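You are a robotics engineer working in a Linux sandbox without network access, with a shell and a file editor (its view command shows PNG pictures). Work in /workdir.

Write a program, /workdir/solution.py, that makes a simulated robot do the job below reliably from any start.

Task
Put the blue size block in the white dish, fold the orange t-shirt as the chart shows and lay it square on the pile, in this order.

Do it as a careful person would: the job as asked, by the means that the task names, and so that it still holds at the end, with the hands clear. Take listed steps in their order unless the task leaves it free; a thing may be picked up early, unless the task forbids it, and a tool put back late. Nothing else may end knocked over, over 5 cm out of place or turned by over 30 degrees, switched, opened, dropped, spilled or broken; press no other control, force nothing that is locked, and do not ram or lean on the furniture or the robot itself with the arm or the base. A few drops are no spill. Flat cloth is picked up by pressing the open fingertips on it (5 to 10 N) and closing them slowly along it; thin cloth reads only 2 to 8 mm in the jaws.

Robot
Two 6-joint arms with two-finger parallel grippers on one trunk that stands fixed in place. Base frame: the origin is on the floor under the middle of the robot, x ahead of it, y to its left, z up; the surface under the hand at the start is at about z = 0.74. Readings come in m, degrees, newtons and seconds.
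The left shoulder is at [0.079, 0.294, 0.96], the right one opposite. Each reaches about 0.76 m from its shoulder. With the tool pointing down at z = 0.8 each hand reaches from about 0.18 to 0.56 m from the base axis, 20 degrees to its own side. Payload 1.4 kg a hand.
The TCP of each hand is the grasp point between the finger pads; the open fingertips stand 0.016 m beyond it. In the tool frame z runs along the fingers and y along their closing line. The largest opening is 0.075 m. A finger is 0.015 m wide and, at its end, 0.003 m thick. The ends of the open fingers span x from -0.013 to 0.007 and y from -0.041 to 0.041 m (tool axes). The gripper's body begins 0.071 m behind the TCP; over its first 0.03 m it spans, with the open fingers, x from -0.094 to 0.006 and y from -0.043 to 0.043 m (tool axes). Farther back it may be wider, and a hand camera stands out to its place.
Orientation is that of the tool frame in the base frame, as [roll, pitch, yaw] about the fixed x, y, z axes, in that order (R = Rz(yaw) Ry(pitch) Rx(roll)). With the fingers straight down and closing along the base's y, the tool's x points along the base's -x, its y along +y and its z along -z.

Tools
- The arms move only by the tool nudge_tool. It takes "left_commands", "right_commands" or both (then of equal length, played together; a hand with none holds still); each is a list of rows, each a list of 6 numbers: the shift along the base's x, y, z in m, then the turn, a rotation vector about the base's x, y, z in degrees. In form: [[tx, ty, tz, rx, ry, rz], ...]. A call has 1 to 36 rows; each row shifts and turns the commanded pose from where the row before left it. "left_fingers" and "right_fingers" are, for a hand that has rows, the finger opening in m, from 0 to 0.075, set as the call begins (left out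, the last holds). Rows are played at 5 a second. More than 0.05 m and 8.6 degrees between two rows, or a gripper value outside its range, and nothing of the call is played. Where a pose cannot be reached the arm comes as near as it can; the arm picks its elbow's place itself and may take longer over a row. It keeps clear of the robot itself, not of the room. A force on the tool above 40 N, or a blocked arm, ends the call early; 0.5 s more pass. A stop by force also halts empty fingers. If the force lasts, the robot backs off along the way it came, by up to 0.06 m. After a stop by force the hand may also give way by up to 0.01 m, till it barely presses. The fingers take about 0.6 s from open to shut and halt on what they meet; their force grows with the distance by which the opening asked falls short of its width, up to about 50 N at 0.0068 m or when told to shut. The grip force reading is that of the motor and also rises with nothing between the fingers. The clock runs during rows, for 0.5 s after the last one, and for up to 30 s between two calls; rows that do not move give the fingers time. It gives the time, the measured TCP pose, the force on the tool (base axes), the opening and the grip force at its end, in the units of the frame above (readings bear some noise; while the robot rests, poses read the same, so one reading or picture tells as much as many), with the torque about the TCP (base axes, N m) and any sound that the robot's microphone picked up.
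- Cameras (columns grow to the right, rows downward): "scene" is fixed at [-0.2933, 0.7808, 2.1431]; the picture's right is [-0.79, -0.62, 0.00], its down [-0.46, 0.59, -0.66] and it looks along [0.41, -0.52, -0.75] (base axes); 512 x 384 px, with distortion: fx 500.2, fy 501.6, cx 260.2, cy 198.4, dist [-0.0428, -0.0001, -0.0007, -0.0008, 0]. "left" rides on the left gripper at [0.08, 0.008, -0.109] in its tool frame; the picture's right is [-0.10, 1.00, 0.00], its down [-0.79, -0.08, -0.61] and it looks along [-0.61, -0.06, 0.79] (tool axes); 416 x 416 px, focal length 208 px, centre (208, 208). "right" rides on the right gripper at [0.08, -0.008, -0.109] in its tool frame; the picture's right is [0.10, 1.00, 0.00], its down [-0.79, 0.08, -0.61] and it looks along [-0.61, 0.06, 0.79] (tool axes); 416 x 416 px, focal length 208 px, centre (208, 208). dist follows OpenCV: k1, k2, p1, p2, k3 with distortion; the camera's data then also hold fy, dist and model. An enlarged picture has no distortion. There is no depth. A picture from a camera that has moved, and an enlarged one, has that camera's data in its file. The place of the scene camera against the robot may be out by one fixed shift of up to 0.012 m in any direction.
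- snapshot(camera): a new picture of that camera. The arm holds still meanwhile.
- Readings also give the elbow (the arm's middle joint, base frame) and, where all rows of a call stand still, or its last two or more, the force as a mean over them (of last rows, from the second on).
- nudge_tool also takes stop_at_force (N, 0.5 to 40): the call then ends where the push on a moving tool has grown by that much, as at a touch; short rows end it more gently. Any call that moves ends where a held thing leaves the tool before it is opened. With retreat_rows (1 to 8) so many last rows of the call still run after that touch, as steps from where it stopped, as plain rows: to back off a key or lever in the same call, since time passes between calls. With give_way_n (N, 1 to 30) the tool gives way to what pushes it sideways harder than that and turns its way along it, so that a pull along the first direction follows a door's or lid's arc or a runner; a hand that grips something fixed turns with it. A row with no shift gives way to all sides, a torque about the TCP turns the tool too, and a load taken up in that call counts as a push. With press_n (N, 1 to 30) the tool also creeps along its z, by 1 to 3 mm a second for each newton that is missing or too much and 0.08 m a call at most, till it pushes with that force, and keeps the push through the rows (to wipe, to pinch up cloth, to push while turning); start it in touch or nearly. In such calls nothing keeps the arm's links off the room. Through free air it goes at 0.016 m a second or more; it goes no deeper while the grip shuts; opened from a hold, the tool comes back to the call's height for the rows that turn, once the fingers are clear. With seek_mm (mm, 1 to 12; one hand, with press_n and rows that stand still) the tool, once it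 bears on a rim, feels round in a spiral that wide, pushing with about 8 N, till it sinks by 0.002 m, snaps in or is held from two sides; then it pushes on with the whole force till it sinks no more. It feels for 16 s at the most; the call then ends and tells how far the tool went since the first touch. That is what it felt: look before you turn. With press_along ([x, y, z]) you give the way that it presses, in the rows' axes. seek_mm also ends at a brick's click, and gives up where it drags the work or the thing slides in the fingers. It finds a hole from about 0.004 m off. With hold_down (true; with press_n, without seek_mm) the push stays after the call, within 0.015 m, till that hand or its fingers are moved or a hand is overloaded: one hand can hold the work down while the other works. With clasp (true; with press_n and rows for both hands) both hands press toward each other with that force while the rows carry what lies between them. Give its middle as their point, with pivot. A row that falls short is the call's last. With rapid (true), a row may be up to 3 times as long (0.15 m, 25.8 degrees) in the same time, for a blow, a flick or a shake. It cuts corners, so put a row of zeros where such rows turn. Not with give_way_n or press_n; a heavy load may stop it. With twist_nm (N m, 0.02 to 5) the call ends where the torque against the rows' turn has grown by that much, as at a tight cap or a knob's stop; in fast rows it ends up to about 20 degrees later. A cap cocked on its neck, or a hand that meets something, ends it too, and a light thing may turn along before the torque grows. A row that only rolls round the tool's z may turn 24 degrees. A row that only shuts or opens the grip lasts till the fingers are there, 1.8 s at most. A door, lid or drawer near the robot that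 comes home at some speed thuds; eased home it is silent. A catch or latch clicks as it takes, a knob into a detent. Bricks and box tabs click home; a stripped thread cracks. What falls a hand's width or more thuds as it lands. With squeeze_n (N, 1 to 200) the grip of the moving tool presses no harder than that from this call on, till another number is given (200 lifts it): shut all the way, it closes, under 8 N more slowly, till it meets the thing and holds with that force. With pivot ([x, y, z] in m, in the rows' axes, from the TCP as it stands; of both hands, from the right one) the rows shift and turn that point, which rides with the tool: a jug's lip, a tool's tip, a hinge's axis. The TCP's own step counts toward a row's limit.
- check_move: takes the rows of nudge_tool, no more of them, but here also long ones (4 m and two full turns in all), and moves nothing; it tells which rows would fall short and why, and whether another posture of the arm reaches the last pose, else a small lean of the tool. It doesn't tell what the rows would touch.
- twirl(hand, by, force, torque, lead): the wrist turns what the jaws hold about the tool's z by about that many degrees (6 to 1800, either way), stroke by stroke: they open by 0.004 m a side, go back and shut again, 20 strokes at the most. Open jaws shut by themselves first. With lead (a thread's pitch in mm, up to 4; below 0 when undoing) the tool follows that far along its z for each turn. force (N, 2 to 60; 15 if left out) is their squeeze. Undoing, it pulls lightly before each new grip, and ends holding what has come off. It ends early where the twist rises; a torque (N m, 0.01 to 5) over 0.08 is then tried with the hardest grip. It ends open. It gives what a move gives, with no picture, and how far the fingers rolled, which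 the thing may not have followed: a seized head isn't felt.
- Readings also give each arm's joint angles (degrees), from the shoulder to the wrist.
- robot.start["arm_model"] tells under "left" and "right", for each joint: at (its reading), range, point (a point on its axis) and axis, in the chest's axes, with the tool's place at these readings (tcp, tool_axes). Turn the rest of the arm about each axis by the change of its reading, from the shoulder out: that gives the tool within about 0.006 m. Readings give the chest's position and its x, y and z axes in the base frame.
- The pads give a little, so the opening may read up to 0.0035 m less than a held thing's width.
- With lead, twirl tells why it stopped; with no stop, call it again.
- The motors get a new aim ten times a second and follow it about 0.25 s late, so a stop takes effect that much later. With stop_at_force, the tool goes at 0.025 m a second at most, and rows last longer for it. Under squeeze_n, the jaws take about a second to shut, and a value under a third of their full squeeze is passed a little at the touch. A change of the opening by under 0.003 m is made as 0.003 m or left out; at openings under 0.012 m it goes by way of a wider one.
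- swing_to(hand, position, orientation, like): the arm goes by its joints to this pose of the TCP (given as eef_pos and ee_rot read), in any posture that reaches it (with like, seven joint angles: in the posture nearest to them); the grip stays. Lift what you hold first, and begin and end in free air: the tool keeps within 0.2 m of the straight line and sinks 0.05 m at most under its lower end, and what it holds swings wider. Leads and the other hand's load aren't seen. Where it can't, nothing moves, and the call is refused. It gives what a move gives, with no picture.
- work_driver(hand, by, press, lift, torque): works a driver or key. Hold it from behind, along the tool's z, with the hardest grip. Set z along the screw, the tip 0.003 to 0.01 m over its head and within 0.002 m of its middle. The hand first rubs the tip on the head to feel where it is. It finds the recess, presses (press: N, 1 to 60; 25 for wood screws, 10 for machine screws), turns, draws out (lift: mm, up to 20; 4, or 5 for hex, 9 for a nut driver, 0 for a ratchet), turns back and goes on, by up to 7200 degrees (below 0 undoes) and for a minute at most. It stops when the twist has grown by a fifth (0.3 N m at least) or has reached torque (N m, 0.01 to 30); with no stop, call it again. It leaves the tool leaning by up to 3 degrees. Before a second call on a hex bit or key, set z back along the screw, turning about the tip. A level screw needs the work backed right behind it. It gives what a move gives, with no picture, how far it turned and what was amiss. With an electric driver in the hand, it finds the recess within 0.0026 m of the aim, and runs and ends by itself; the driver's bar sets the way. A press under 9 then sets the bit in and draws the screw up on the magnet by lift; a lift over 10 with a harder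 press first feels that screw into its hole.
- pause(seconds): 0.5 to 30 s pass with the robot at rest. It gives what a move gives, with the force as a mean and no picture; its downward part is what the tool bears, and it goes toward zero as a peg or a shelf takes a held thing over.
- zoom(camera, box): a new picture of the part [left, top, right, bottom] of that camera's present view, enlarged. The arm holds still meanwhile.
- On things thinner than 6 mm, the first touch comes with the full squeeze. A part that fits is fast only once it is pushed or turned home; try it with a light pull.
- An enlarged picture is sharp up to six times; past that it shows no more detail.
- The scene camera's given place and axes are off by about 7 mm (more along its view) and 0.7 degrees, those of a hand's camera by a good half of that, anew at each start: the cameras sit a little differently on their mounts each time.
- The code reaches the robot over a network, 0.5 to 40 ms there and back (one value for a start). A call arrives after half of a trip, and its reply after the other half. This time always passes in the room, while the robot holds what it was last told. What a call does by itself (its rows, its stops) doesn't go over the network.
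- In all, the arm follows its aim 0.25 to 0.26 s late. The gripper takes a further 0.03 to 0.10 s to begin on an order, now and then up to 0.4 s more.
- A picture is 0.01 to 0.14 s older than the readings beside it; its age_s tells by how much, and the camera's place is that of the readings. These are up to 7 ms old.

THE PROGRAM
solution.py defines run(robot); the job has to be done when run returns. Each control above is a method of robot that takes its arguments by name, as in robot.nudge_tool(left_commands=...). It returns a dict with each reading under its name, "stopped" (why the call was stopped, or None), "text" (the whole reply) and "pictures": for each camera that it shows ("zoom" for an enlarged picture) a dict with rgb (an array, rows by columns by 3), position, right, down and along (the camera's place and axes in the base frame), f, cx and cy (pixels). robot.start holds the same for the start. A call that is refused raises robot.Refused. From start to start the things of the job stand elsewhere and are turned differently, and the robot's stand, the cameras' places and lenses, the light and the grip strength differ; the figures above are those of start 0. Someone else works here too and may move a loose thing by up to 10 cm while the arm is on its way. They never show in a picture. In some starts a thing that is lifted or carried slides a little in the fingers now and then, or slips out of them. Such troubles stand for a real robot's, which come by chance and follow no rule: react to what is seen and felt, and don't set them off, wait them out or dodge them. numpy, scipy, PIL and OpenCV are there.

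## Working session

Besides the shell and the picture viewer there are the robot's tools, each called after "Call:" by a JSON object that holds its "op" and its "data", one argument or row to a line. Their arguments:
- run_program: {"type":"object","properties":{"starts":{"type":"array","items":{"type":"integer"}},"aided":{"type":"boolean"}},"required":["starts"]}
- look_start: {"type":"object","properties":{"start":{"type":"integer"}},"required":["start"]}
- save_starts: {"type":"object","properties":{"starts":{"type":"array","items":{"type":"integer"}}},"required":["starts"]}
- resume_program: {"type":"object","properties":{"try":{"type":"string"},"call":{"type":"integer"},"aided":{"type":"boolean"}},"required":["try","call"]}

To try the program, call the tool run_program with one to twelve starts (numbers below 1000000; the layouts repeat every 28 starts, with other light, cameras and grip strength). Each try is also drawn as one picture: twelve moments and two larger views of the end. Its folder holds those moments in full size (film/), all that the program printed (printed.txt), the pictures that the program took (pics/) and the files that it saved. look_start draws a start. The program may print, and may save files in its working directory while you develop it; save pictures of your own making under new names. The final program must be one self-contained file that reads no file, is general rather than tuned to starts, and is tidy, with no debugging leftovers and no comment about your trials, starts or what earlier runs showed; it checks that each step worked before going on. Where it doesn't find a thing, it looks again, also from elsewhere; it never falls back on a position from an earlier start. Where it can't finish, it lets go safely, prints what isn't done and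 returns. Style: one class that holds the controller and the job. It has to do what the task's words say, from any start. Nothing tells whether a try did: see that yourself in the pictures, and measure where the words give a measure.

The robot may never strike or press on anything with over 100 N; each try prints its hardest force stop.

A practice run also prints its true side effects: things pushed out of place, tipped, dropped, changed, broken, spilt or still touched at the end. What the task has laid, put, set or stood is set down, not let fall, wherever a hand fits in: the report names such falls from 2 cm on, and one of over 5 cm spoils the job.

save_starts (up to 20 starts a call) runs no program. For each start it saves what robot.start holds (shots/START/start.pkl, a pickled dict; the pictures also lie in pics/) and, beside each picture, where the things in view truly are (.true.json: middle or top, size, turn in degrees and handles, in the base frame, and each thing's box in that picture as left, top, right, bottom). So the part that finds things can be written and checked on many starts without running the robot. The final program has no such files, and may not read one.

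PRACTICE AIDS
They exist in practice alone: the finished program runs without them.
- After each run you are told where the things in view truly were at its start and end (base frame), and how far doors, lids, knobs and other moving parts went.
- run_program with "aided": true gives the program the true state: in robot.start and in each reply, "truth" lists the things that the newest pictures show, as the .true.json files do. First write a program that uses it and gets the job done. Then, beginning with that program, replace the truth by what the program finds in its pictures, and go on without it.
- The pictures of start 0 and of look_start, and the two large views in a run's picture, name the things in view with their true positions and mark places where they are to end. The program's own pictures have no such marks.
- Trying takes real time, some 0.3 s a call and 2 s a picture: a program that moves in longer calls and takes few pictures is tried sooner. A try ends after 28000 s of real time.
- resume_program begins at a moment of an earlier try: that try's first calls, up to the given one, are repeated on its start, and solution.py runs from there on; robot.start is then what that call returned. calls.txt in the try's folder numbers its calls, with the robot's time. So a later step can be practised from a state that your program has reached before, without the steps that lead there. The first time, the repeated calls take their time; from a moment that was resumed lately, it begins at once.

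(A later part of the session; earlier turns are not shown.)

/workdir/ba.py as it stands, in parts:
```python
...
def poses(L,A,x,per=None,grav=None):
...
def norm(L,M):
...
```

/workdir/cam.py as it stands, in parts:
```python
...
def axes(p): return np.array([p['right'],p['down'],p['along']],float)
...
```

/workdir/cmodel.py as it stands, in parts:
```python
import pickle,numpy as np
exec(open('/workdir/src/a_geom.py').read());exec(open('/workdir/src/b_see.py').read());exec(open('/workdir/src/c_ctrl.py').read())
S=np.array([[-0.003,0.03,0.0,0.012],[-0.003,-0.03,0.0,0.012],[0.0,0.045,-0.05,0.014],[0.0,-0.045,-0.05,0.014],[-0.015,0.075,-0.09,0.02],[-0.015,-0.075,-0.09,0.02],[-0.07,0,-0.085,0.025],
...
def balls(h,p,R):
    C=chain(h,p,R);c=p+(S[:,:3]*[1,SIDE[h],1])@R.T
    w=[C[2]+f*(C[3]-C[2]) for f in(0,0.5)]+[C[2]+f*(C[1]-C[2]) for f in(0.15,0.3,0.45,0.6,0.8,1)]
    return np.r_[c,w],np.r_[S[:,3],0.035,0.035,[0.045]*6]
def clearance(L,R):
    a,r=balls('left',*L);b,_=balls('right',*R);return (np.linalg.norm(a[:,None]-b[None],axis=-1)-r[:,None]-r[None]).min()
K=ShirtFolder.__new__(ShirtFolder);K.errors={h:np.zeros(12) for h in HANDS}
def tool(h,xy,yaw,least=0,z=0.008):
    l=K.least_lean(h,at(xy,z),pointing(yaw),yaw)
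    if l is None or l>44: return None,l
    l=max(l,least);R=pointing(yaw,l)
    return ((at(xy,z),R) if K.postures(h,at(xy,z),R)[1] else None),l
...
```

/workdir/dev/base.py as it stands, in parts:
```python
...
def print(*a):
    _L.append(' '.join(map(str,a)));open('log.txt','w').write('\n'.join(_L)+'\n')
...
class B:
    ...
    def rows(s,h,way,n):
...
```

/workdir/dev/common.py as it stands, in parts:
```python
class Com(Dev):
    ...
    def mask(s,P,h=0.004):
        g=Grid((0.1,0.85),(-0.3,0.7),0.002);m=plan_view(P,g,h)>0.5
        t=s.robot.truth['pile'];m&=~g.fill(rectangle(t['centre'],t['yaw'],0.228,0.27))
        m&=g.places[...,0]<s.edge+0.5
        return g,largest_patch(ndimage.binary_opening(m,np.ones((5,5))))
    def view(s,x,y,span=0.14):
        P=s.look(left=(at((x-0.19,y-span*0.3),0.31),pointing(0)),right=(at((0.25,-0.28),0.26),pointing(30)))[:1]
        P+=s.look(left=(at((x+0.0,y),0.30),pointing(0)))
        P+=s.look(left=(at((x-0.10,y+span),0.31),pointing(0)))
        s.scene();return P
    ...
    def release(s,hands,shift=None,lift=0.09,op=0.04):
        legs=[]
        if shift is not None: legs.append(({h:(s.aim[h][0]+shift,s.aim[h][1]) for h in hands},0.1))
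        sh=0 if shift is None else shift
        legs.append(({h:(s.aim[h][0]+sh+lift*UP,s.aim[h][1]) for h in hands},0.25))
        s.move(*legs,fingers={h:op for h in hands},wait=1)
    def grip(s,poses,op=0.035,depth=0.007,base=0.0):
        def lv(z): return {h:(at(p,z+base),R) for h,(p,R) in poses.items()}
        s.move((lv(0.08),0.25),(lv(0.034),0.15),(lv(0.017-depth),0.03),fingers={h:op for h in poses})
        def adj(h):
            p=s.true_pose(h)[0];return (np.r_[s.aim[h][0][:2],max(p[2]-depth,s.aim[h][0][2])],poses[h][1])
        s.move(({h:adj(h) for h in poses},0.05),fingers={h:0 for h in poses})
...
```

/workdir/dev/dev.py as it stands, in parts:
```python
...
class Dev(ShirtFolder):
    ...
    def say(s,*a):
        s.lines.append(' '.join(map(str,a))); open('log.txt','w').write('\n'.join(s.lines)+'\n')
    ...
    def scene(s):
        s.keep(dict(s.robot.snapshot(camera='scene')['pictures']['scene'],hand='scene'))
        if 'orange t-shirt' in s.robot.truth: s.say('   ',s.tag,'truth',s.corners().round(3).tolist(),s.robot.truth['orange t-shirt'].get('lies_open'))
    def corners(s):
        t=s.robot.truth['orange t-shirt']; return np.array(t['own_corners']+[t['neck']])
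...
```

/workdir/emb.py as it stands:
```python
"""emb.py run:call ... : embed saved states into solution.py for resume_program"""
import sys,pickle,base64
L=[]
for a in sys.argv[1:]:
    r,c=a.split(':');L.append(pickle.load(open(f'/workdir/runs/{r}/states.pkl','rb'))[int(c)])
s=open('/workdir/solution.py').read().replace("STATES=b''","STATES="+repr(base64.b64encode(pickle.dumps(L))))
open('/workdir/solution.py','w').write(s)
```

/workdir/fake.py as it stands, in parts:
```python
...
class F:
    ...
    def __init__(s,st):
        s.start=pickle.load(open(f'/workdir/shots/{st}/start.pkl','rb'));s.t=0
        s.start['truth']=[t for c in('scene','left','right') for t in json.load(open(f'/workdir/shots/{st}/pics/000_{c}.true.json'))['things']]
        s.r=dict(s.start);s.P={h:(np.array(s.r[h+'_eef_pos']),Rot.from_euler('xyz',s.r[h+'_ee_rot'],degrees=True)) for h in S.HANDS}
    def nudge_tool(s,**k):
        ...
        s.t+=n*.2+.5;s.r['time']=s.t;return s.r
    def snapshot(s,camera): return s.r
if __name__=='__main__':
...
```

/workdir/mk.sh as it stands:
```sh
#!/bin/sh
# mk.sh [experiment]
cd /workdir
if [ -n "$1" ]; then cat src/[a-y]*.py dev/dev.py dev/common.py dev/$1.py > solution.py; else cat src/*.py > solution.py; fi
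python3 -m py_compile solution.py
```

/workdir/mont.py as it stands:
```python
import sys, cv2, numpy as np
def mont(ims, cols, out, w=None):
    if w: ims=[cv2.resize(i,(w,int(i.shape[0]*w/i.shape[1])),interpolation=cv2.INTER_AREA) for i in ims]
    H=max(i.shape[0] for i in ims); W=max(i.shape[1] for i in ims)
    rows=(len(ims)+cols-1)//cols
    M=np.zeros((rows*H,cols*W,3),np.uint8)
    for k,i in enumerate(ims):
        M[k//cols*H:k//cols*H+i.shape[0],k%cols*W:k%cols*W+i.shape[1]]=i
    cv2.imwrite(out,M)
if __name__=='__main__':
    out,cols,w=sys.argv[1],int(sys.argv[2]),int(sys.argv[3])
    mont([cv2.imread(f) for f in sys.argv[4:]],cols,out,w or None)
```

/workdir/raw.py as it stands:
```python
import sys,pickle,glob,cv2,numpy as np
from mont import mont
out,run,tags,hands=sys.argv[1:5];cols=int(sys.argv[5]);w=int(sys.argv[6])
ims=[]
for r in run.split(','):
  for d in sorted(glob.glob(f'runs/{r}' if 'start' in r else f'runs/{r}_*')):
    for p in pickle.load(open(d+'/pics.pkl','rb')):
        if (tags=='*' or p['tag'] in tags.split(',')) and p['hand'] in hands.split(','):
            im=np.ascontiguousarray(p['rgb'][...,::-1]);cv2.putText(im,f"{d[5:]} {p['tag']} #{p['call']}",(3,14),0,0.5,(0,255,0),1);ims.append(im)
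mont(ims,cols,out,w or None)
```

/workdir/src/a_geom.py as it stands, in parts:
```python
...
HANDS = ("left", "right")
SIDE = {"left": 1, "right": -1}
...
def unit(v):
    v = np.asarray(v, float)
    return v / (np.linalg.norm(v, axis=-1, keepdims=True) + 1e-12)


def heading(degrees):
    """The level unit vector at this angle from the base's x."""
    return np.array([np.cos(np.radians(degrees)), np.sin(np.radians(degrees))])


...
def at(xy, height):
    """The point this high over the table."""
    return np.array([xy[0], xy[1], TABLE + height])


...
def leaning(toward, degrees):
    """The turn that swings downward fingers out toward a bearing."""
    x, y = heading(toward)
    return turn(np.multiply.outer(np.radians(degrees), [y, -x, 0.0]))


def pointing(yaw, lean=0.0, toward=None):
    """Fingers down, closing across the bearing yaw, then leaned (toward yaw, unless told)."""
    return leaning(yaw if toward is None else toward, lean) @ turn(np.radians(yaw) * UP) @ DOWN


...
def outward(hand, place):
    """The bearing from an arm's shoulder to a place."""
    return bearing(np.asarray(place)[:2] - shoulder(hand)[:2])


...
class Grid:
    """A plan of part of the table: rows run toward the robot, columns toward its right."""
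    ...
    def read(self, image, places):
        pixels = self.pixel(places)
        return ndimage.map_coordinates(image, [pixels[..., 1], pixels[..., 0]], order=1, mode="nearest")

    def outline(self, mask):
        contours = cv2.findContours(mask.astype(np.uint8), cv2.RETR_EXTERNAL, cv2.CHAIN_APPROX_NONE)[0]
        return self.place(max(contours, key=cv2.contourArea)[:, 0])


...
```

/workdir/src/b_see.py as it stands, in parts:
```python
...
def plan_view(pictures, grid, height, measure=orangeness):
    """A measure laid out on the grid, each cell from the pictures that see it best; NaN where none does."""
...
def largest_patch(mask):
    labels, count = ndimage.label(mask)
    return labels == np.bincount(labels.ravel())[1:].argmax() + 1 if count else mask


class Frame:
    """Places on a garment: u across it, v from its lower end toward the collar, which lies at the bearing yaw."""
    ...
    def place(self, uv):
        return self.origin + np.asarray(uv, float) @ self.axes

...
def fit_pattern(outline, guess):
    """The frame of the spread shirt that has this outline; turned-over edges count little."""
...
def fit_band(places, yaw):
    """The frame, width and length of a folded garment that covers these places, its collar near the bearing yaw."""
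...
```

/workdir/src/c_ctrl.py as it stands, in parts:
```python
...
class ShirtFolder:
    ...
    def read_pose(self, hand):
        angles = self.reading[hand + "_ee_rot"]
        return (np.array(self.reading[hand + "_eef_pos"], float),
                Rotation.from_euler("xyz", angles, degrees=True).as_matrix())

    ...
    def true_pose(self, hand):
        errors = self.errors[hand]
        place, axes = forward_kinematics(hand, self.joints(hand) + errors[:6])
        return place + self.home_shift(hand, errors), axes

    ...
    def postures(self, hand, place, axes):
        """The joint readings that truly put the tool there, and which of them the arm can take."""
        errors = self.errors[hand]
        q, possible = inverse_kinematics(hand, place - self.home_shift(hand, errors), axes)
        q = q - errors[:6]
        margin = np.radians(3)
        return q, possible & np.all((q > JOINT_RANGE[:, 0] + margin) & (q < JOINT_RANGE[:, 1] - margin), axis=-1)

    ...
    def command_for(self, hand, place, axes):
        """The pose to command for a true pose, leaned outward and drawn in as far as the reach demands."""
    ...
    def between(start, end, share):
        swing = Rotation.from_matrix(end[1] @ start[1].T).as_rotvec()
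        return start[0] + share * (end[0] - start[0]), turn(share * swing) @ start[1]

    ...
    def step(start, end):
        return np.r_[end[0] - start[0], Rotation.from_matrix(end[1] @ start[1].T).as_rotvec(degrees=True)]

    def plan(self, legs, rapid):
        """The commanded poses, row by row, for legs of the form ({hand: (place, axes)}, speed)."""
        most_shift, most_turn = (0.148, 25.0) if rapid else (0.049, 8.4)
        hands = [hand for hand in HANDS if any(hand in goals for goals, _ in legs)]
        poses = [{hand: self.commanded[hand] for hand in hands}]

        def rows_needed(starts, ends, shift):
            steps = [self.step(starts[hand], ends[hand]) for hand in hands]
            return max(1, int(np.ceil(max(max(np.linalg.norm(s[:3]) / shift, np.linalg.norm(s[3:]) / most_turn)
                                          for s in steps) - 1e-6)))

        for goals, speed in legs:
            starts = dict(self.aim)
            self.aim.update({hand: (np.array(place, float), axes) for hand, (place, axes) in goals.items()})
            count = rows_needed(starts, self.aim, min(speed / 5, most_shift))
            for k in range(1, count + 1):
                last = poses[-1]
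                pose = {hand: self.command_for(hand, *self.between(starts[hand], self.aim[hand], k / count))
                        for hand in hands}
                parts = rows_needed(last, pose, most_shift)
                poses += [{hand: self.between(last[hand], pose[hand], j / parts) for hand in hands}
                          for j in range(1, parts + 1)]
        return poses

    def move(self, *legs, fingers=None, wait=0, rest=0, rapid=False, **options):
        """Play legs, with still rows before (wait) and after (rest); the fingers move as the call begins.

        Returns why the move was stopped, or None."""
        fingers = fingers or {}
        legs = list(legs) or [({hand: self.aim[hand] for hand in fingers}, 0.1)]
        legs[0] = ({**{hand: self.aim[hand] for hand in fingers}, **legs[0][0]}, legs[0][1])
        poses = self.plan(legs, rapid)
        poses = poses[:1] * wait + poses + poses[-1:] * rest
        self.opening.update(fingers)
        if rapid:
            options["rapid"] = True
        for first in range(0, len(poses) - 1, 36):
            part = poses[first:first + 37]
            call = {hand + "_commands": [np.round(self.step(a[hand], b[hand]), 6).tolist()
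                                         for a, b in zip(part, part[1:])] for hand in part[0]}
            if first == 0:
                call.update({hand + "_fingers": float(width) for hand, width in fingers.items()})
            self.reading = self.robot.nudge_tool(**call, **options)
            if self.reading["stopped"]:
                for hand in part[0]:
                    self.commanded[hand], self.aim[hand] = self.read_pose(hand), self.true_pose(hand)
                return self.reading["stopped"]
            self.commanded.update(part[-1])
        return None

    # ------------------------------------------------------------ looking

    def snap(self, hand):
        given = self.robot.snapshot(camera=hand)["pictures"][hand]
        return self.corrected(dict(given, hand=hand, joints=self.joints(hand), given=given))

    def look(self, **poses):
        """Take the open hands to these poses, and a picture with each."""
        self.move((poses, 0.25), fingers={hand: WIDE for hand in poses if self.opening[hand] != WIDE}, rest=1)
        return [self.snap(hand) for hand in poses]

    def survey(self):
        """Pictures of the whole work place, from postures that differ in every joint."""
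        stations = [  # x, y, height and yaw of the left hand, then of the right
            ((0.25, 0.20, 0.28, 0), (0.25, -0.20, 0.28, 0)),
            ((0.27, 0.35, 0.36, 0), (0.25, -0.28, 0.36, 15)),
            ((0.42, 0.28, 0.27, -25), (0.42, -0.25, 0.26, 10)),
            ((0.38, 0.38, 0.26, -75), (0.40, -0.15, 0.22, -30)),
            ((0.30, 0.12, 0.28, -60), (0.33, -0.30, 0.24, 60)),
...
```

```bash
cd /workdir; cat > /tmp/d.py <<'E'
exec(open('/workdir/cmodel.py').read().split("if __name__")[0])
def P(h,xy,z,R):
    p,R2=K.command_for(h,at(xy,z),R);return p,R2
def bodyx(h,pose):
    c,r=balls(h,*pose);return (c[:12,0]-r[:12]).min()
for pc,a in(((0.32,-0.15),0),((0.34,-0.24),11),((0.38,-0.18),29),((0.47,-0.06),-19),((0.46,-0.18),-10)):
  F=Frame(np.array(pc)-0.122*heading(a),a);print(pc,a)
  for yl,yr in((30,120),(15,105),(0,90),(0,60),(-10,75),(30,90),(30,60)):
    row=[]
    for v,z,lean in((0.28,0.30,0),(0.15,0.2,0),(0.012,0.07,0),(0.012,0.07,20)):
        try:
            L=P('left',F.place([-0.085,v]),z,pointing(yl+a,lean,180));R=P('right',F.place([0.085,v]),z,pointing(yr+a,lean,180))
            row.append(f'{clearance(L,R)*1000:4.0f} b{min(bodyx("left",L),bodyx("right",R)):.2f} l{np.degrees(np.arccos(-L[1][2,2])):3.0f}/{np.degrees(np.arccos(-R[1][2,2])):3.0f} e{np.linalg.norm(L[0][:2]-F.place([-0.085,v]))*1000:2.0f}|')
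        except Trouble: row.append('   x   ')
    print(f'  {yl:4d}{yr:4d}',*row)
E
python3 /tmp/d.py
```

```text
(0.32, -0.15) 0
    30 120   63 b0.34 l 34/  9 e 0|   25 b0.25 l  2/  0 e 0|   22 b0.11 l  0/  0 e 0|   22 b0.15 l 20/ 20 e 0|
    15 105   44 b0.33 l 37/ 11 e 0|   18 b0.24 l  4/  0 e 0|   17 b0.11 l  0/  0 e 0|   17 b0.15 l 20/ 20 e 0|
     0  90   35 b0.33 l 39/ 12 e 0|  -10 b0.24 l  5/  0 e 0|  -15 b0.11 l  0/  0 e 0|  -15 b0.15 l 20/ 20 e 0|
     0  60   53 b0.33 l 39/ 14 e 0|    4 b0.24 l  5/  0 e 0|   -5 b0.11 l  0/  0 e 0|   -5 b0.15 l 20/ 20 e 0|
   -10  75   46 b0.34 l 40/ 13 e 0|   -1 b0.24 l  7/  0 e 0|  -14 b0.11 l  0/  0 e 0|  -14 b0.15 l 20/ 20 e 0|
    30  90   50 b0.34 l 34/ 12 e 0|   22 b0.25 l  2/  0 e 0|   21 b0.11 l  0/  0 e 0|   21 b0.15 l 20/ 20 e 0|
    30  60   55 b0.34 l 34/ 14 e 0|   12 b0.25 l  2/  0 e 0|    9 b0.11 l  0/  0 e 0|    9 b0.15 l 20/ 20 e 0|
(0.34, -0.24) 11
    30 120    x       x       x       x   
    15 105   55 b0.33 l 43/ 11 e 0|   32 b0.23 l 17/  0 e 0|   21 b0.12 l  0/ 13 e 0|   27 b0.15 l 19/ 11 e 0|
     0  90   46 b0.33 l 45/ 13 e 0|   16 b0.23 l 19/  0 e 0|  -15 b0.11 l  0/  0 e 0|   -6 b0.15 l 19/ 20 e 0|
     0  60   52 b0.33 l 45/ 16 e 0|   32 b0.23 l 19/  0 e 0|   -5 b0.11 l  0/  0 e 0|    6 b0.15 l 19/ 20 e 0|
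   -10  75   52 b0.33 l 47/ 14 e 0|   27 b0.23 l 21/  0 e 0|  -12 b0.11 l  1/  0 e 0|   -0 b0.15 l 19/ 20 e 0|
    30  90   57 b0.34 l 40/ 13 e 0|   34 b0.25 l 14/  0 e 0|   21 b0.13 l  0/  0 e 0|   23 b0.17 l 19/ 20 e 0|
    30  60   63 b0.34 l 40/ 16 e 0|   32 b0.25 l 14/  0 e 0|    9 b0.13 l  0/  0 e 0|   12 b0.17 l 19/ 20 e 0|
(0.38, -0.18) 29
    30 120    x       x       x       x   
    15 105   58 b0.35 l 28/ 19 e 0|    x       x       x   
     0  90   30 b0.34 l 30/ 20 e 0|   -2 b0.25 l  8/  0 e 0|  -15 b0.14 l  0/  0 e 0|   -6 b0.18 l 19/ 20 e 0|
     0  60   30 b0.34 l 30/ 26 e 0|    9 b0.25 l  8/  0 e 0|   -5 b0.14 l  0/  0 e 0|    0 b0.18 l 19/ 20 e 0|
   -10  75   24 b0.33 l 32/ 23 e 0|    3 b0.25 l  9/  0 e 0|  -14 b0.14 l  0/  0 e 0|   -6 b0.18 l 19/ 20 e 0|
    30  90   48 b0.37 l 25/ 20 e 0|   24 b0.28 l  3/  0 e 0|    x      31 b0.19 l 19/ 20 e 0|
    30  60   48 b0.37 l 25/ 26 e 0|   14 b0.28 l  3/  0 e 0|    x      21 b0.19 l 19/ 20 e 0|
(0.47, -0.06) -19
    30 120   51 b0.43 l 64/ 29 e 0|   33 b0.37 l 25/  0 e 0|   22 b0.24 l  0/  0 e 0|   25 b0.28 l 19/ 20 e 0|
    15 105   33 b0.44 l 65/ 31 e 0|    3 b0.38 l 26/  0 e 0|   17 b0.24 l  0/  0 e 0|   17 b0.28 l 18/ 20 e 0|
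     0  90   39 b0.44 l 66/ 34 e 0|    1 b0.38 l 27/  1 e 0|  -15 b0.25 l  0/  0 e 0|   -9 b0.29 l 18/ 20 e 0|
     0  60   49 b0.44 l 66/ 37 e 0|   26 b0.39 l 27/  3 e 0|   -5 b0.26 l  0/  0 e 0|    5 b0.30 l 18/ 20 e 0|
   -10  75   58 b0.44 l 66/ 36 e 0|   22 b0.39 l 27/  2 e 0|  -14 b0.26 l  0/  0 e 0|   -3 b0.30 l 18/ 20 e 0|
    30  90   47 b0.44 l 64/ 34 e 0|   13 b0.38 l 25/  1 e 0|   21 b0.25 l  0/  0 e 0|   22 b0.29 l 19/ 20 e 0|
    30  60   69 b0.44 l 64/ 37 e 0|   27 b0.38 l 25/  3 e 0|    9 b0.26 l  0/  0 e 0|   13 b0.30 l 19/ 20 e 0|
(0.46, -0.18) -10
    30 120   75 b0.44 l 72/ 25 e 0|   46 b0.36 l 33/  0 e 0|   22 b0.24 l  0/  0 e 0|   40 b0.28 l 15/ 20 e 0|
    15 105   59 b0.43 l 74/ 28 e 0|   28 b0.36 l 35/  0 e 0|   17 b0.24 l  0/  0 e 0|   17 b0.28 l 15/ 20 e 0|
     0  90   57 b0.43 l 75/ 30 e 0|   29 b0.36 l 37/  0 e 0|  -15 b0.25 l  1/  0 e 0|    5 b0.28 l 16/ 20 e 0|
     0  60   70 b0.43 l 75/ 35 e 0|   42 b0.36 l 37/  0 e 0|   -3 b0.26 l  1/  0 e 0|   27 b0.29 l 16/ 20 e 0|
   -10  75   69 b0.42 l 75/ 33 e 0|   49 b0.37 l 38/  0 e 0|  -11 b0.26 l  2/  0 e 0|   22 b0.29 l 16/ 20 e 0|
    30  90   67 b0.44 l 72/ 30 e 0|   36 b0.36 l 33/  0 e 0|   21 b0.25 l  0/  0 e 0|   22 b0.28 l 15/ 20 e 0|
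    30  60   86 b0.44 l 72/ 35 e 0|   46 b0.36 l 33/  0 e 0|    9 b0.26 l  0/  0 e 0|   23 b0.29 l 15/ 20 e 0|
```

```bash
cd /workdir; python3 - <<'E'
s=open('src/c_ctrl.py').read()
old=s[s.index("            if self.reading[\"stopped\"]:\n"):s.index("    # ------------------------------------------------------------ looking")]
new='''            self.commanded.update(part[-1])
            stopped = self.reading["stopped"]
            short = [hand for hand in part[0] if stopped or f"{hand} hand out of reach" in self.reading["text"]]
            for hand in short:
                self.commanded[hand], self.aim[hand] = self.read_pose(hand), self.true_pose(hand)
            if short:
                return stopped or "out of reach"
        return None

    def playable(self, *legs):
        """Whether the arms can play these legs without meeting each other or the trunk."""
        aim = dict(self.aim)
        try:
            call = self.rows(self.plan(legs, True))
            return "fall short" not in self.robot.check_move(**call)["text"]
        except (Trouble, self.robot.Refused):
            return False
        finally:
            self.aim = aim

'''
s=s.replace(old,new)
s=s.replace('''            call = {hand + "_commands": [np.round(self.step(a[hand], b[hand]), 6).tolist()
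                                         for a, b in zip(part, part[1:])] for hand in part[0]}
''','''            call = self.rows(part)
''')
s=s.replace('''    def plan(self, legs, rapid):''','''    def rows(self, poses):
        return {hand + "_commands": [np.round(self.step(a[hand], b[hand]), 6).tolist()
                                     for a, b in zip(poses, poses[1:])] for hand in poses[0]}

    def plan(self, legs, rapid):''')
open('src/c_ctrl.py','w').write(s)
s=open('fake.py').read()
s=s.replace("s.r=dict(s.start);","s.r=dict(s.start,text='',stopped=None);").replace("    def snapshot(","    def check_move(s,**k): return {'text':'ok'}\n    def snapshot(")
open('fake.py','w').write(s)
E
cat > dev/e10.py <<'E'
class Exp(Com):
    def band(s,yaw,x=None,y=None):
        g,m=s.mask(s.view(x or 0.42,y or s.ye+0.25));F,W,L=fit_band(g.places[m],yaw);s.say('band',F.origin,F.yaw,W,L);return F,W,L
    def arc(s,F,G,R,side,half=0.102,R0=None):
        legs=[]
        for t in np.linspace(0,1,7)[1:]:
            goal={}
            for h,g in G.items():
                r=g[0]-half;uu=half+r*np.cos(np.pi*t)
                goal[h]=(at(F.place([uu*side,g[1]]),0.018+0.012*t+0.7*r*np.sin(np.pi*t)),R[h] if R0 is None or t>0.45 else R0[h])
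            legs.append((goal,0.2))
        return legs
    def points(s,F,places,side):
        uv=F.uv(places[places[:,0]>s.edge+0.012]);u=uv[:,0]*side;v=uv[:,1]
        k=np.argmax(u-0.7*v-9*(v>0.1));hem=np.array([u[k]-0.012,v[k]+0.018]);k=np.argmax(u+0.2*v-9*(v<0.2));sl=np.array([u[k]-0.022,v[k]])
        G={'right':hem,'left':sl};s.say('points',G);return G,{h:F.place(g*[side,1]) for h,g in G.items()}
    def near(s,F,places):
        G,P=s.points(F,places,-1);a=F.yaw-90
        R={'right':s.tool('right',P['right'],a+90),'left':s.tool('left',P['left'],a-90)}
        s.grip({h:(P[h],R[h]) for h in G})
        F2=Frame((0.405,max(s.ye+0.045,0.0)),88);R0={h:leaning(180,25)@R[h] for h in G}
        s.move(({h:(at(P[h],0.03),R[h]) for h in G},0.1),({h:(at(F2.place(g*[-1,1]),0.03),R0[h]) for h,g in G.items()},0.15))
        s.scene()
        s.move(*s.arc(F2,G,R,-1,R0=R0));s.release(HANDS,shift=np.r_[0.03*F2.axes[0],0]);return F2
    def far(s,F,places):
        G,P=s.points(F,places,1)
        R={h:s.tool(h,P[h],outward(h,P[h]),25) for h in G}
        s.grip({h:(P[h],R[h]) for h in G})
        s.move(*s.arc(F,G,R,1));s.release(HANDS,shift=np.r_[-0.03*F.axes[0],0])
    def corners2(s,F,inset=0.016):
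        a=F.yaw-90;G={'right':np.array([-0.086,inset]),'left':np.array([0.086,inset])};P={h:F.place(g) for h,g in G.items()}
        R={'right':s.tool('right',P['right'],a+35,27),'left':s.tool('left',P['left'],a-50)}
        s.move(({h:(at(P[h]+[0,0.07*SIDE[h]],0.13),R[h]) for h in G},0.25),fingers={h:0.04 for h in G})
        s.say('playable',s.playable(({h:(at(P[h],0.08),R[h]) for h in G},0.7),({h:(at(P[h],0.01),R[h]) for h in G},0.7)))
        s.grip({h:(P[h],R[h]) for h in G},op=0.04,depth=0.008,base=0.003)
        return G,R
    def half(s,F,L):
        G,R=s.corners2(F);R2={'left':R['left'],'right':leaning(45,12)@R['right']}
        def both(F,v,z,R=R2): return {h:(at(F.place([g[0],v]),z),R[h]) for h,g in G.items()}
        yf=max(s.ye+0.04,0.03);v0=(yf+0.248-0.37-F.origin[1])
        s.move((both(F,0.02,0.09),0.15),(both(F,v0,0.2),0.15),rest=1)
        s.tag='halfup';Q=[s.snap('right')];s.scene()
        g=Grid((0.1,0.85),(-0.3,0.7),0.002);m=plan_view(Q,g,0.004)>0.5;m=largest_patch(ndimage.binary_opening(m,np.ones((5,5))))
        uv=F.uv(g.places[m]);uv=uv[np.abs(uv[:,0])<0.07];vc=uv[:,1].max() if len(uv) else 0;s.say('v0',v0,'collar at',vc,'truth',F.uv(s.corners()[4]))
        vc=F.uv(s.corners()[4])[1]+0.011
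        vf=vc-0.248;land=vf+(L-0.248)-0.016-0.008
        s.tag='half'
        s.move((both(F,vf-0.02,0.2),0.15),(both(F,vf+0.45*(land-vf),0.17),0.15),(both(F,vf+0.8*(land-vf),0.10),0.15),(both(F,land,0.045),0.15))
        s.release(HANDS,shift=np.r_[0.0*F.axes[1],0])
    def transfer(s,F):
        G,R=s.corners2(F,0.012);t=s.robot.truth['pile'];a=t['yaw']+90;T=Frame(np.array(t['centre'][:2])-0.122*heading(a),a)
        R2={'left':R['left'],'right':leaning(45,8)@R['right']}
        def up(v,z): return {h:(at(F.place([g[0],v]),z),R2[h]) for h,g in G.items()}
        s.tag='lift';s.move((up(0.04,0.10),0.15),(up(0.10,0.24),0.15),(up(0.12,0.34),0.15),rest=1);s.scene()
        end={'left':leaning(a-90,15)@pointing(min(a+25,35)),'right':leaning(a+90,15)@pointing(min(a+110,120))}
        def on(v,z,back=0): return {h:(at(T.place([-g[0],v]),z),leaning(a+180,back)@end[h]) for h,g in G.items()}
        c0,c1=F.place([0,0.12]),T.place([0,0.27]);legs=[]
        for f in(0.25,0.5,0.75,1):
            b=F.yaw-90+f*(a+90-(F.yaw-90));c=c0+f*(c1-c0)
            legs.append(({h:(at(c+g[0]*heading(b),0.34),s.between((c,R2[h]),(c,end[h]),f)[1]) for h,g in G.items()},0.15))
        s.tag='turn';s.move(*legs,rest=2);s.scene()
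        s.tag='lay';s.move((on(0.26,0.285),0.12),(on(0.19,0.21),0.12),(on(0.10,0.13,8),0.12),(on(0.04,0.085,15),0.12),(on(0.012,0.07,15),0.08));s.scene()
        s.release(HANDS)
        s.tag='done';c=T.place([0,0.12])
        s.look(right=(at(c+[-0.08,-0.03],0.30),pointing(10)),left=(at((0.3,0.3),0.3),pointing(0)));s.scene()
    def go(s):
        s.tag='flat';P=s.view(s.xs+0.24,s.ye+0.26);g,m=s.mask(P);o=g.outline(m)[::2]
        F=fit_pattern(o,Frame(o.mean(0)-[0,0.26],90));s.say('frame',F.origin,F.yaw)
        s.tag='near';F=s.near(F,g.places[m])
        s.tag='one';g,m=s.mask(s.view(0.44,s.ye+0.28))
        s.tag='far';s.far(F,g.places[m])
        s.tag='strip';F,W,L=s.band(F.yaw)
        s.tag='hem';s.half(F,L)
        s.tag='packet';F,W,L=s.band(F.yaw,y=s.ye+0.2)
        s.tag='fold';s.transfer(F)
E
./mk.sh e10; python3 emb.py 008_start2:57 008_start0:57; sed -n '/def move/,/def playable/p' src/c_ctrl.py
```

```text
    def move(self, *legs, fingers=None, wait=0, rest=0, rapid=False, **options):
        """Play legs, with still rows before (wait) and after (rest); the fingers move as the call begins.

        Returns why the move was stopped, or None."""
        fingers = fingers or {}
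        legs = list(legs) or [({hand: self.aim[hand] for hand in fingers}, 0.1)]
        legs[0] = ({**{hand: self.aim[hand] for hand in fingers}, **legs[0][0]}, legs[0][1])
        poses = self.plan(legs, rapid)
        poses = poses[:1] * wait + poses + poses[-1:] * rest
        self.opening.update(fingers)
        if rapid:
            options["rapid"] = True
        for first in range(0, len(poses) - 1, 36):
            part = poses[first:first + 37]
            call = self.rows(part)
            if first == 0:
                call.update({hand + "_fingers": float(width) for hand, width in fingers.items()})
            self.reading = self.robot.nudge_tool(**call, **options)
            self.commanded.update(part[-1])
            stopped = self.reading["stopped"]
            short = [hand for hand in part[0] if stopped or f"{hand} hand out of reach" in self.reading["text"]]
            for hand in short:
                self.commanded[hand], self.aim[hand] = self.read_pose(hand), self.true_pose(hand)
            if short:
                return stopped or "out of reach"
        return None

    def playable(self, *legs):
```

Call:
{"op": "resume_program", "data": {
  "try": "008_start2",
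  "call": 57,
  "aided": true
}}

```text
start 2: the program ran to its end; ended at 171 s after 66 calls; force stops 0; side effects: none; picture: runs/013_start2/film.png
truly, at the start (base frame, m): blue size block middle [0.42, -0.168, 0.791], turned -93.0 degrees; white dish top [0.694, -0.183, 0.744], turned -83.0 degrees; orange t-shirt middle [0.589, 0.2, 0.762], its own corners (two of the hem, then the upper outer ends) [[0.545, 0.216, 0.746], [0.565, 0.216, 0.741], [0.603, 0.121, 0.741], [0.555, 0.345, 0.743]], the middle of its top edge [0.678, 0.215, 0.742], 21% lying open; folded orange t-shirt middle [0.454, -0.176, 0.771], turned -97.0 degrees; folded orange t-shirt middle [0.463, -0.18, 0.75], turned -100.0 degrees; white dish middle [0.694, -0.183, 0.751], turned -83.0 degrees
truly, at the end (base frame, m): blue size block middle [0.42, -0.168, 0.791], turned -93.0 degrees; white dish top [0.694, -0.183, 0.744], turned -83.0 degrees; orange t-shirt middle [0.506, -0.1, 0.791], its own corners (two of the hem, then the upper outer ends) [[0.429, -0.038, 0.742], [0.442, -0.089, 0.783], [0.521, -0.151, 0.79], [0.498, -0.073, 0.764]], the middle of its top edge [0.482, -0.076, 0.779], 19% lying open; folded orange t-shirt middle [0.454, -0.176, 0.771], turned -97.0 degrees; folded orange t-shirt middle [0.463, -0.18, 0.75], turned -100.0 degrees; white dish middle [0.694, -0.183, 0.751], turned -83.0 degrees
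```

```bash
cd /workdir; cut -c1-190 runs/013_start2/log.txt | grep -v -E ' (flat|one|strip|packet) \|'; python3 top.py v/a.png 013_start2 one,strip,halfup,packet,done 3 0.002;python3 raw.py v/b.png 013_start2 near,halfup,lift,turn,lay,done scene,right 4 400
```

```text
    flat truth [[0.608, -0.019, 0.755], [0.367, -0.058, 0.752], [0.26, 0.296, 0.736], [0.715, 0.362, 0.755], [0.51, 0.42, 0.742]] 0.89
frame [ 0.531 -0.043] 94.3478608553722
points {'right': array([0.159, 0.026]), 'left': array([0.196, 0.386])}
#66 t100.0 rt27 near | l [0.307 0.328 0.758] e[1 0 8] gap35.1 g0 | r [ 0.371 -0.027  0.758] e[1 2 8] gap34.8 g0 
#67 t101.2 rt46 near | l [0.31  0.329 0.758] e[4 2 7] gap2.9 g15 | r [ 0.372 -0.026  0.758] e[2 2 7] gap2.6 g54 
#68 t103.0 rt63 near | l [0.226 0.391 0.77 ] e[ 3 -2  0] gap2.9 g14 | r [0.25  0.033 0.771] e[2 2 1] gap2.6 g53 
    near truth [[0.477, 0.013, 0.754], [0.248, 0.009, 0.767], [0.199, 0.374, 0.716], [0.623, 0.384, 0.755], [0.421, 0.456, 0.742]] 0.86
#70 t105.8 rt82 near | l [0.409 0.388 0.77 ] e[-2  2  0] gap2.6 g13 | r [0.357 0.029 0.772] e[-4  2  2] gap2.6 g53 
#71 t107.6 rt92 near | l [0.442 0.387 0.858] e[ 2  2 -2] gap39.7 g0 | r [0.387 0.029 0.858] e[-3  2 -2] gap39.7 g0 
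    one truth [[0.478, 0.013, 0.753], [0.386, 0.0, 0.755], [0.371, 0.385, 0.754], [0.623, 0.384, 0.755], [0.424, 0.458, 0.742]] 0.66
points {'right': array([0.097, 0.01 ]), 'left': array([0.206, 0.378])}
#80 t118.2 rt122 far | l [0.627 0.372 0.759] e[3 1 9] gap34.8 g0 | r [0.506 0.01  0.76 ] e[ 3  3 10] gap34.5 g0 
#81 t119.4 rt143 far | l [0.63  0.371 0.758] e[6 0 7] gap2.6 g53 | r [0.506 0.011 0.761] e[3 5 8] gap3.2 g53 
#82 t122.2 rt202 far | l [0.422 0.378 0.775] e[6 0 5] gap2.6 g53 | r [0.509 0.01  0.77 ] e[-3  4  0] gap3.2 g53 
#83 t124.5 rt214 far | l [0.386 0.379 0.859] e[ 0  0 -1] gap40.6 g0 | r [0.48  0.008 0.857] e[-2  1 -3] gap40.3 g0 
    strip truth [[0.485, 0.003, 0.749], [0.395, -0.003, 0.755], [0.357, 0.381, 0.752], [0.393, 0.379, 0.773], [0.406, 0.461, 0.742]] 0.52
band [ 0.423 -0.01 ] 91.9701958608758 0.1972639244170772 0.4799816845568284
#92 t132.9 rt223 hem | l [0.51  0.081 0.87 ] e[1 3 1] gap40.0 g0 | r [ 0.334 -0.065  0.873] e[-3  2  3] gap40.0 g0 
playable True
#94 t135.4 rt235 hem | l [0.511 0.007 0.759] e[ 2 -2  7] gap40.0 g0 | r [0.339 0.011 0.761] e[2 7 9] gap40.0 g0 
#95 t136.7 rt247 hem | l [0.51  0.008 0.759] e[ 1 -1  7] gap4.6 g22 | r [0.342 0.012 0.762] e[5 9 9] gap4.9 g21 
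#96 t139.2 rt273 hem | l [ 0.507 -0.088  0.932] e[-5  1 -8] gap3.8 g53 | r [ 0.341 -0.092  0.937] e[ 0  3 -3] gap4.1 g53 
    halfup truth [[0.498, -0.093, 0.916], [0.382, -0.101, 0.93], [0.355, 0.198, 0.752], [0.39, 0.195, 0.772], [0.407, 0.278, 0.742]] 0.4
v0 -0.08239483803849568 collar at 0.31814621078786465 truth [-0.006  0.288]
#99 t143.1 rt313 half | l [0.5   0.253 0.787] e[-1  1  3] gap3.8 g53 | r [0.331 0.247 0.787] e[2 0 2] gap4.1 g53 
#100 t144.7 rt322 half | l [0.5   0.254 0.871] e[ 0  2 -4] gap39.7 g0 | r [0.329 0.248 0.871] e[ 0  2 -4] gap40.0 g0 
    packet truth [[0.488, 0.313, 0.742], [0.39, 0.301, 0.772], [0.356, 0.203, 0.749], [0.398, 0.211, 0.757], [0.407, 0.283, 0.742]] 0.26
band [0.417 0.066] 89.71639438767781 0.21101201721992863 0.25245229737422276
#109 t153.7 rt339 fold | l [0.506 0.149 0.87 ] e[2 2 0] gap39.7 g0 | r [0.328 0.007 0.868] e[-4 -2 -2] gap40.0 g0 
playable True
#111 t156.1 rt363 fold | l [0.506 0.077 0.756] e[ 2 -1  5] gap39.7 g0 | r [0.334 0.087 0.764] e[ 2  8 12] gap40.0 g0 
#112 t157.4 rt395 fold | l [0.501 0.075 0.755] e[-2 -3  4] gap3.5 g53 | r [0.335 0.088 0.765] e[ 3 10  9] gap6.4 g26 
#113 t159.0 rt425 lift | l [0.498 0.115 0.855] e[  -2  -71 -224] gap3.5 g53 | r [0.332 0.106 0.836] e[0 0 0] gap6.4 g26 out of reach right hand out of reach, approached as far as the arm can
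    lift truth [[0.496, 0.3, 0.742], [0.381, 0.314, 0.743], [0.36, 0.193, 0.749], [0.402, 0.201, 0.758], [0.411, 0.272, 0.742]] 0.22
#115 t159.8 rt434 turn | l [0.504 0.109 0.862] e[-107  221 -216] gap3.5 g53 | r [0.334 0.107 0.845] e[0 0 0] gap6.4 g26 out of reach right hand out of reach, approached as far as the arm can
    turn truth [[0.504, 0.288, 0.742], [0.389, 0.304, 0.743], [0.366, 0.184, 0.749], [0.407, 0.192, 0.757], [0.418, 0.262, 0.742]] 0.21
#117 t165.5 rt498 lay | l [ 0.543 -0.03   0.886] e[0 0 0] gap3.5 g53 | r [ 0.534 -0.173  0.964] e[0 0 0] gap4.9 g53 stopped in row 23 (left hand): the arm was blocked; the commanded pose is 
    lay truth [[0.43, -0.039, 0.742], [0.442, -0.088, 0.783], [0.513, -0.148, 0.819], [0.499, -0.073, 0.768], [0.482, -0.076, 0.78]] 0.15
#119 t167.6 rt538 lay | l [ 0.534 -0.018  0.869] e[  -9   12 -106] gap39.4 g0 | r [ 0.531 -0.161  0.962] e[0 0 0] gap40.0 g0 out of reach right hand out of reach, approached as far as the ar
#120 t171.0 rt547 done | l [0.291 0.319 0.924] e[  -7   19 -116] gap74.5 g0 | r [ 0.386 -0.229  1.048] e[ 14 -22   8] gap74.8 g0 
    done truth [[0.429, -0.038, 0.742], [0.442, -0.089, 0.783], [0.521, -0.151, 0.79], [0.498, -0.073, 0.764], [0.482, -0.076, 0.779]] 0.19
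```

View /workdir/v/a.png

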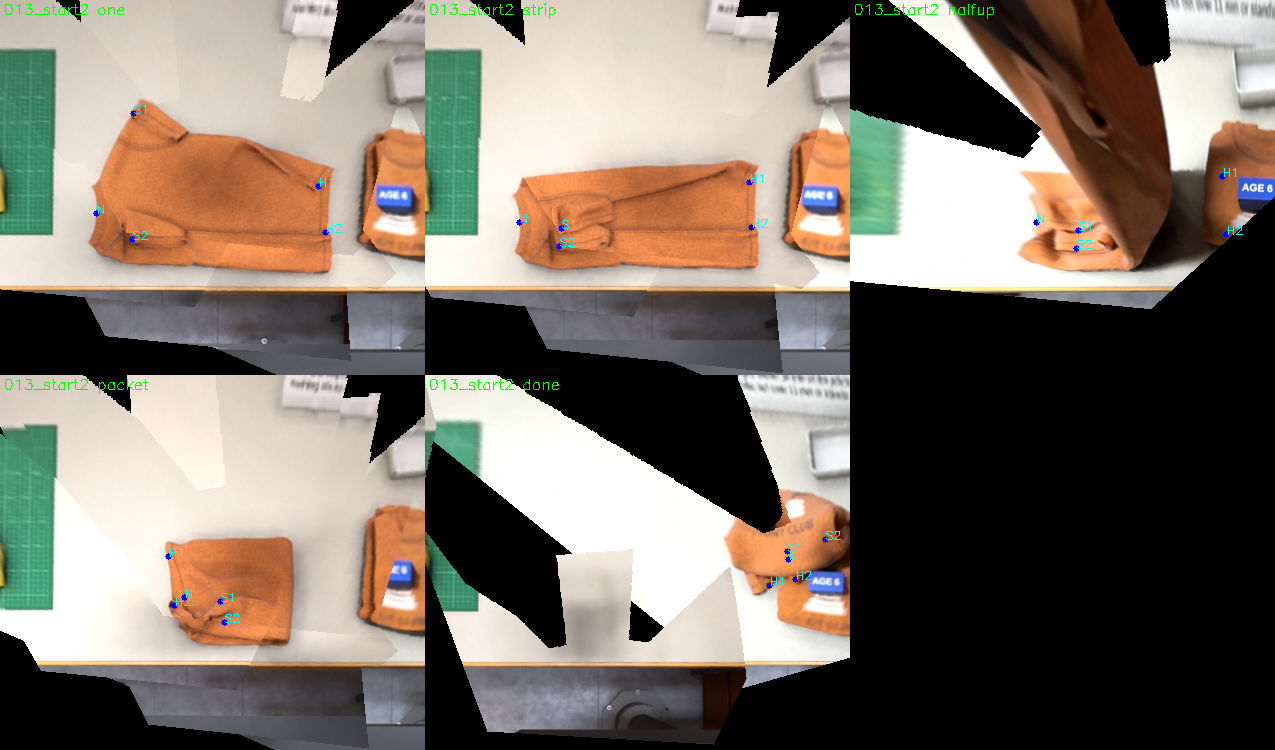

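View /workdir/v/b.png

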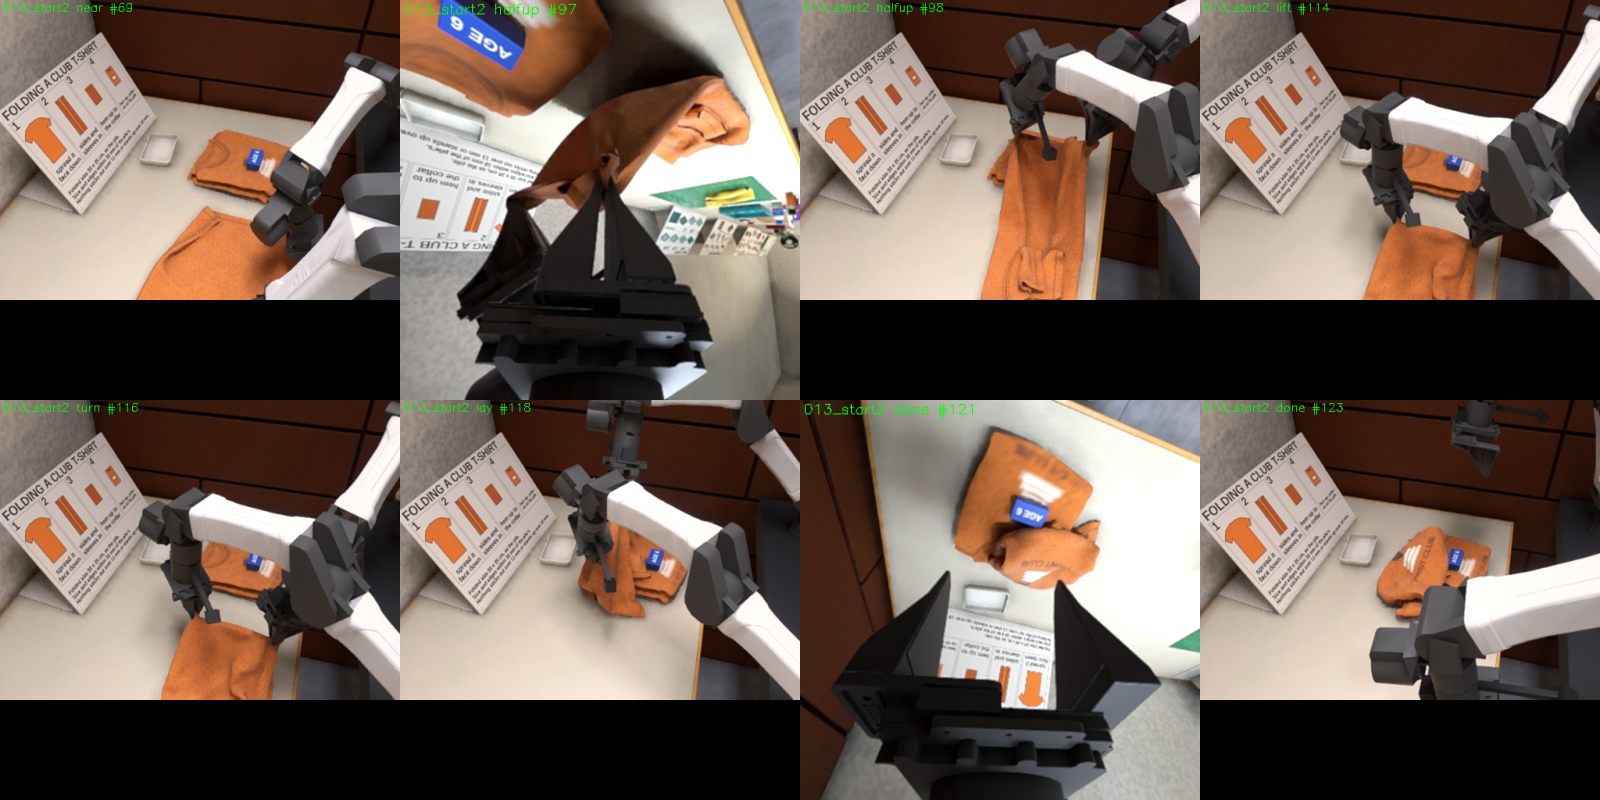

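```bash
cd /workdir; grep -E '^#(113|115|117|119)' runs/013_start2/log.txt | cut -c135-700; grep -n -E '^ *11[0-9]' runs/013_start2/calls.txt | cut -c1-200 | head
```

```text
ight hand out of reach, approached as far as the arm can: row 5 (row 5: the arm would meet the other arm; short by 0.022 m and 0.0 degrees)
ight hand out of reach, approached as far as the arm can: row 1 (row 1: the arm would meet the other arm; short by 0.02 m and 1.0 degrees)
(left hand): the arm was blocked; the commanded pose is now the measured one left hand out of reach, approached as far as the arm can: row 22 (row 22: joint 4 at its end (1 is at the shoulder); short by 0.009 m and 3.0 degrees) stopped in row 23 (left hand): the arm was blocked; the commanded pose is now the measured one
ach right hand out of reach, approached as far as the arm can: row 1 (row 1: joint 4 at its end (1 is at the shoulder); short by 0.0 m and 5.0 degrees)
110:110 153.8 s check_move
111:111 156.1 s nudge_tool
112:112 157.4 s nudge_tool
113:113 159.0 s nudge_tool
114:114 159.0 s snapshot
115:115 159.8 s nudge_tool
116:116 159.9 s snapshot
117:117 165.5 s nudge_tool
118:118 165.5 s snapshot
119:119 167.6 s nudge_tool
```

```bash
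cd /workdir; cat > dev/e9.py <<'E'
class Exp(Dev):
    def go(s):
        rng=np.random.default_rng(int(abs(s.robot.start['left_eef_pos'][0])*1e4));D=[]
        s.move(({'left':(at((0.33,0.3),0.26),pointing(0)),'right':(at((0.33,-0.3),0.26),pointing(0))},0.25))
        def ori(h,p):
            yaw=outward(h,p)+rng.uniform(-60,100);tw=yaw if rng.random()<0.4 else outward(h,p)+rng.uniform(-50,50)
            return pointing(yaw,rng.uniform(-5,45),tw)
        def ok(h,ps,R): return all(s.postures(h,p,R)[1] for p in ps)
        while len(D)<500:
            z=rng.uniform(0.02,0.35);c=np.array([rng.uniform(0.27,0.52),rng.uniform(-0.22,0.28)]);d=heading(rng.uniform(-10,110))
            mover=HANDS[rng.integers(2)];R={h:ori(h,at(c,0)) for h in HANDS}
            A={h:at(c+SIDE[h]*0.085*d,z) for h in HANDS};B=dict(A);e=np.r_[unit(d+[0,0.7]),rng.uniform(-0.3,0.3)]*SIDE[mover]
            A[mover]=A[mover]+0.12*e;B[mover]=B[mover]-0.12*e
            if not all(ok(h,[A[h],B[h],(A[h]+B[h])/2],R[h]) for h in A): continue
            call={h+'_commands':[s.step(s.commanded[h],(A[h],R[h])).tolist(),np.r_[B[h]-A[h],0,0,0].tolist()] for h in A}
            try: t=s.robot.check_move(**call)['text']
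            except s.robot.Refused as e: t='refused '+str(e)
            D.append((A,B,R,t,mover))
        pickle.dump(D,open('coll.pkl','wb'))
E
./mk.sh e9
```

```text
(no output)
```

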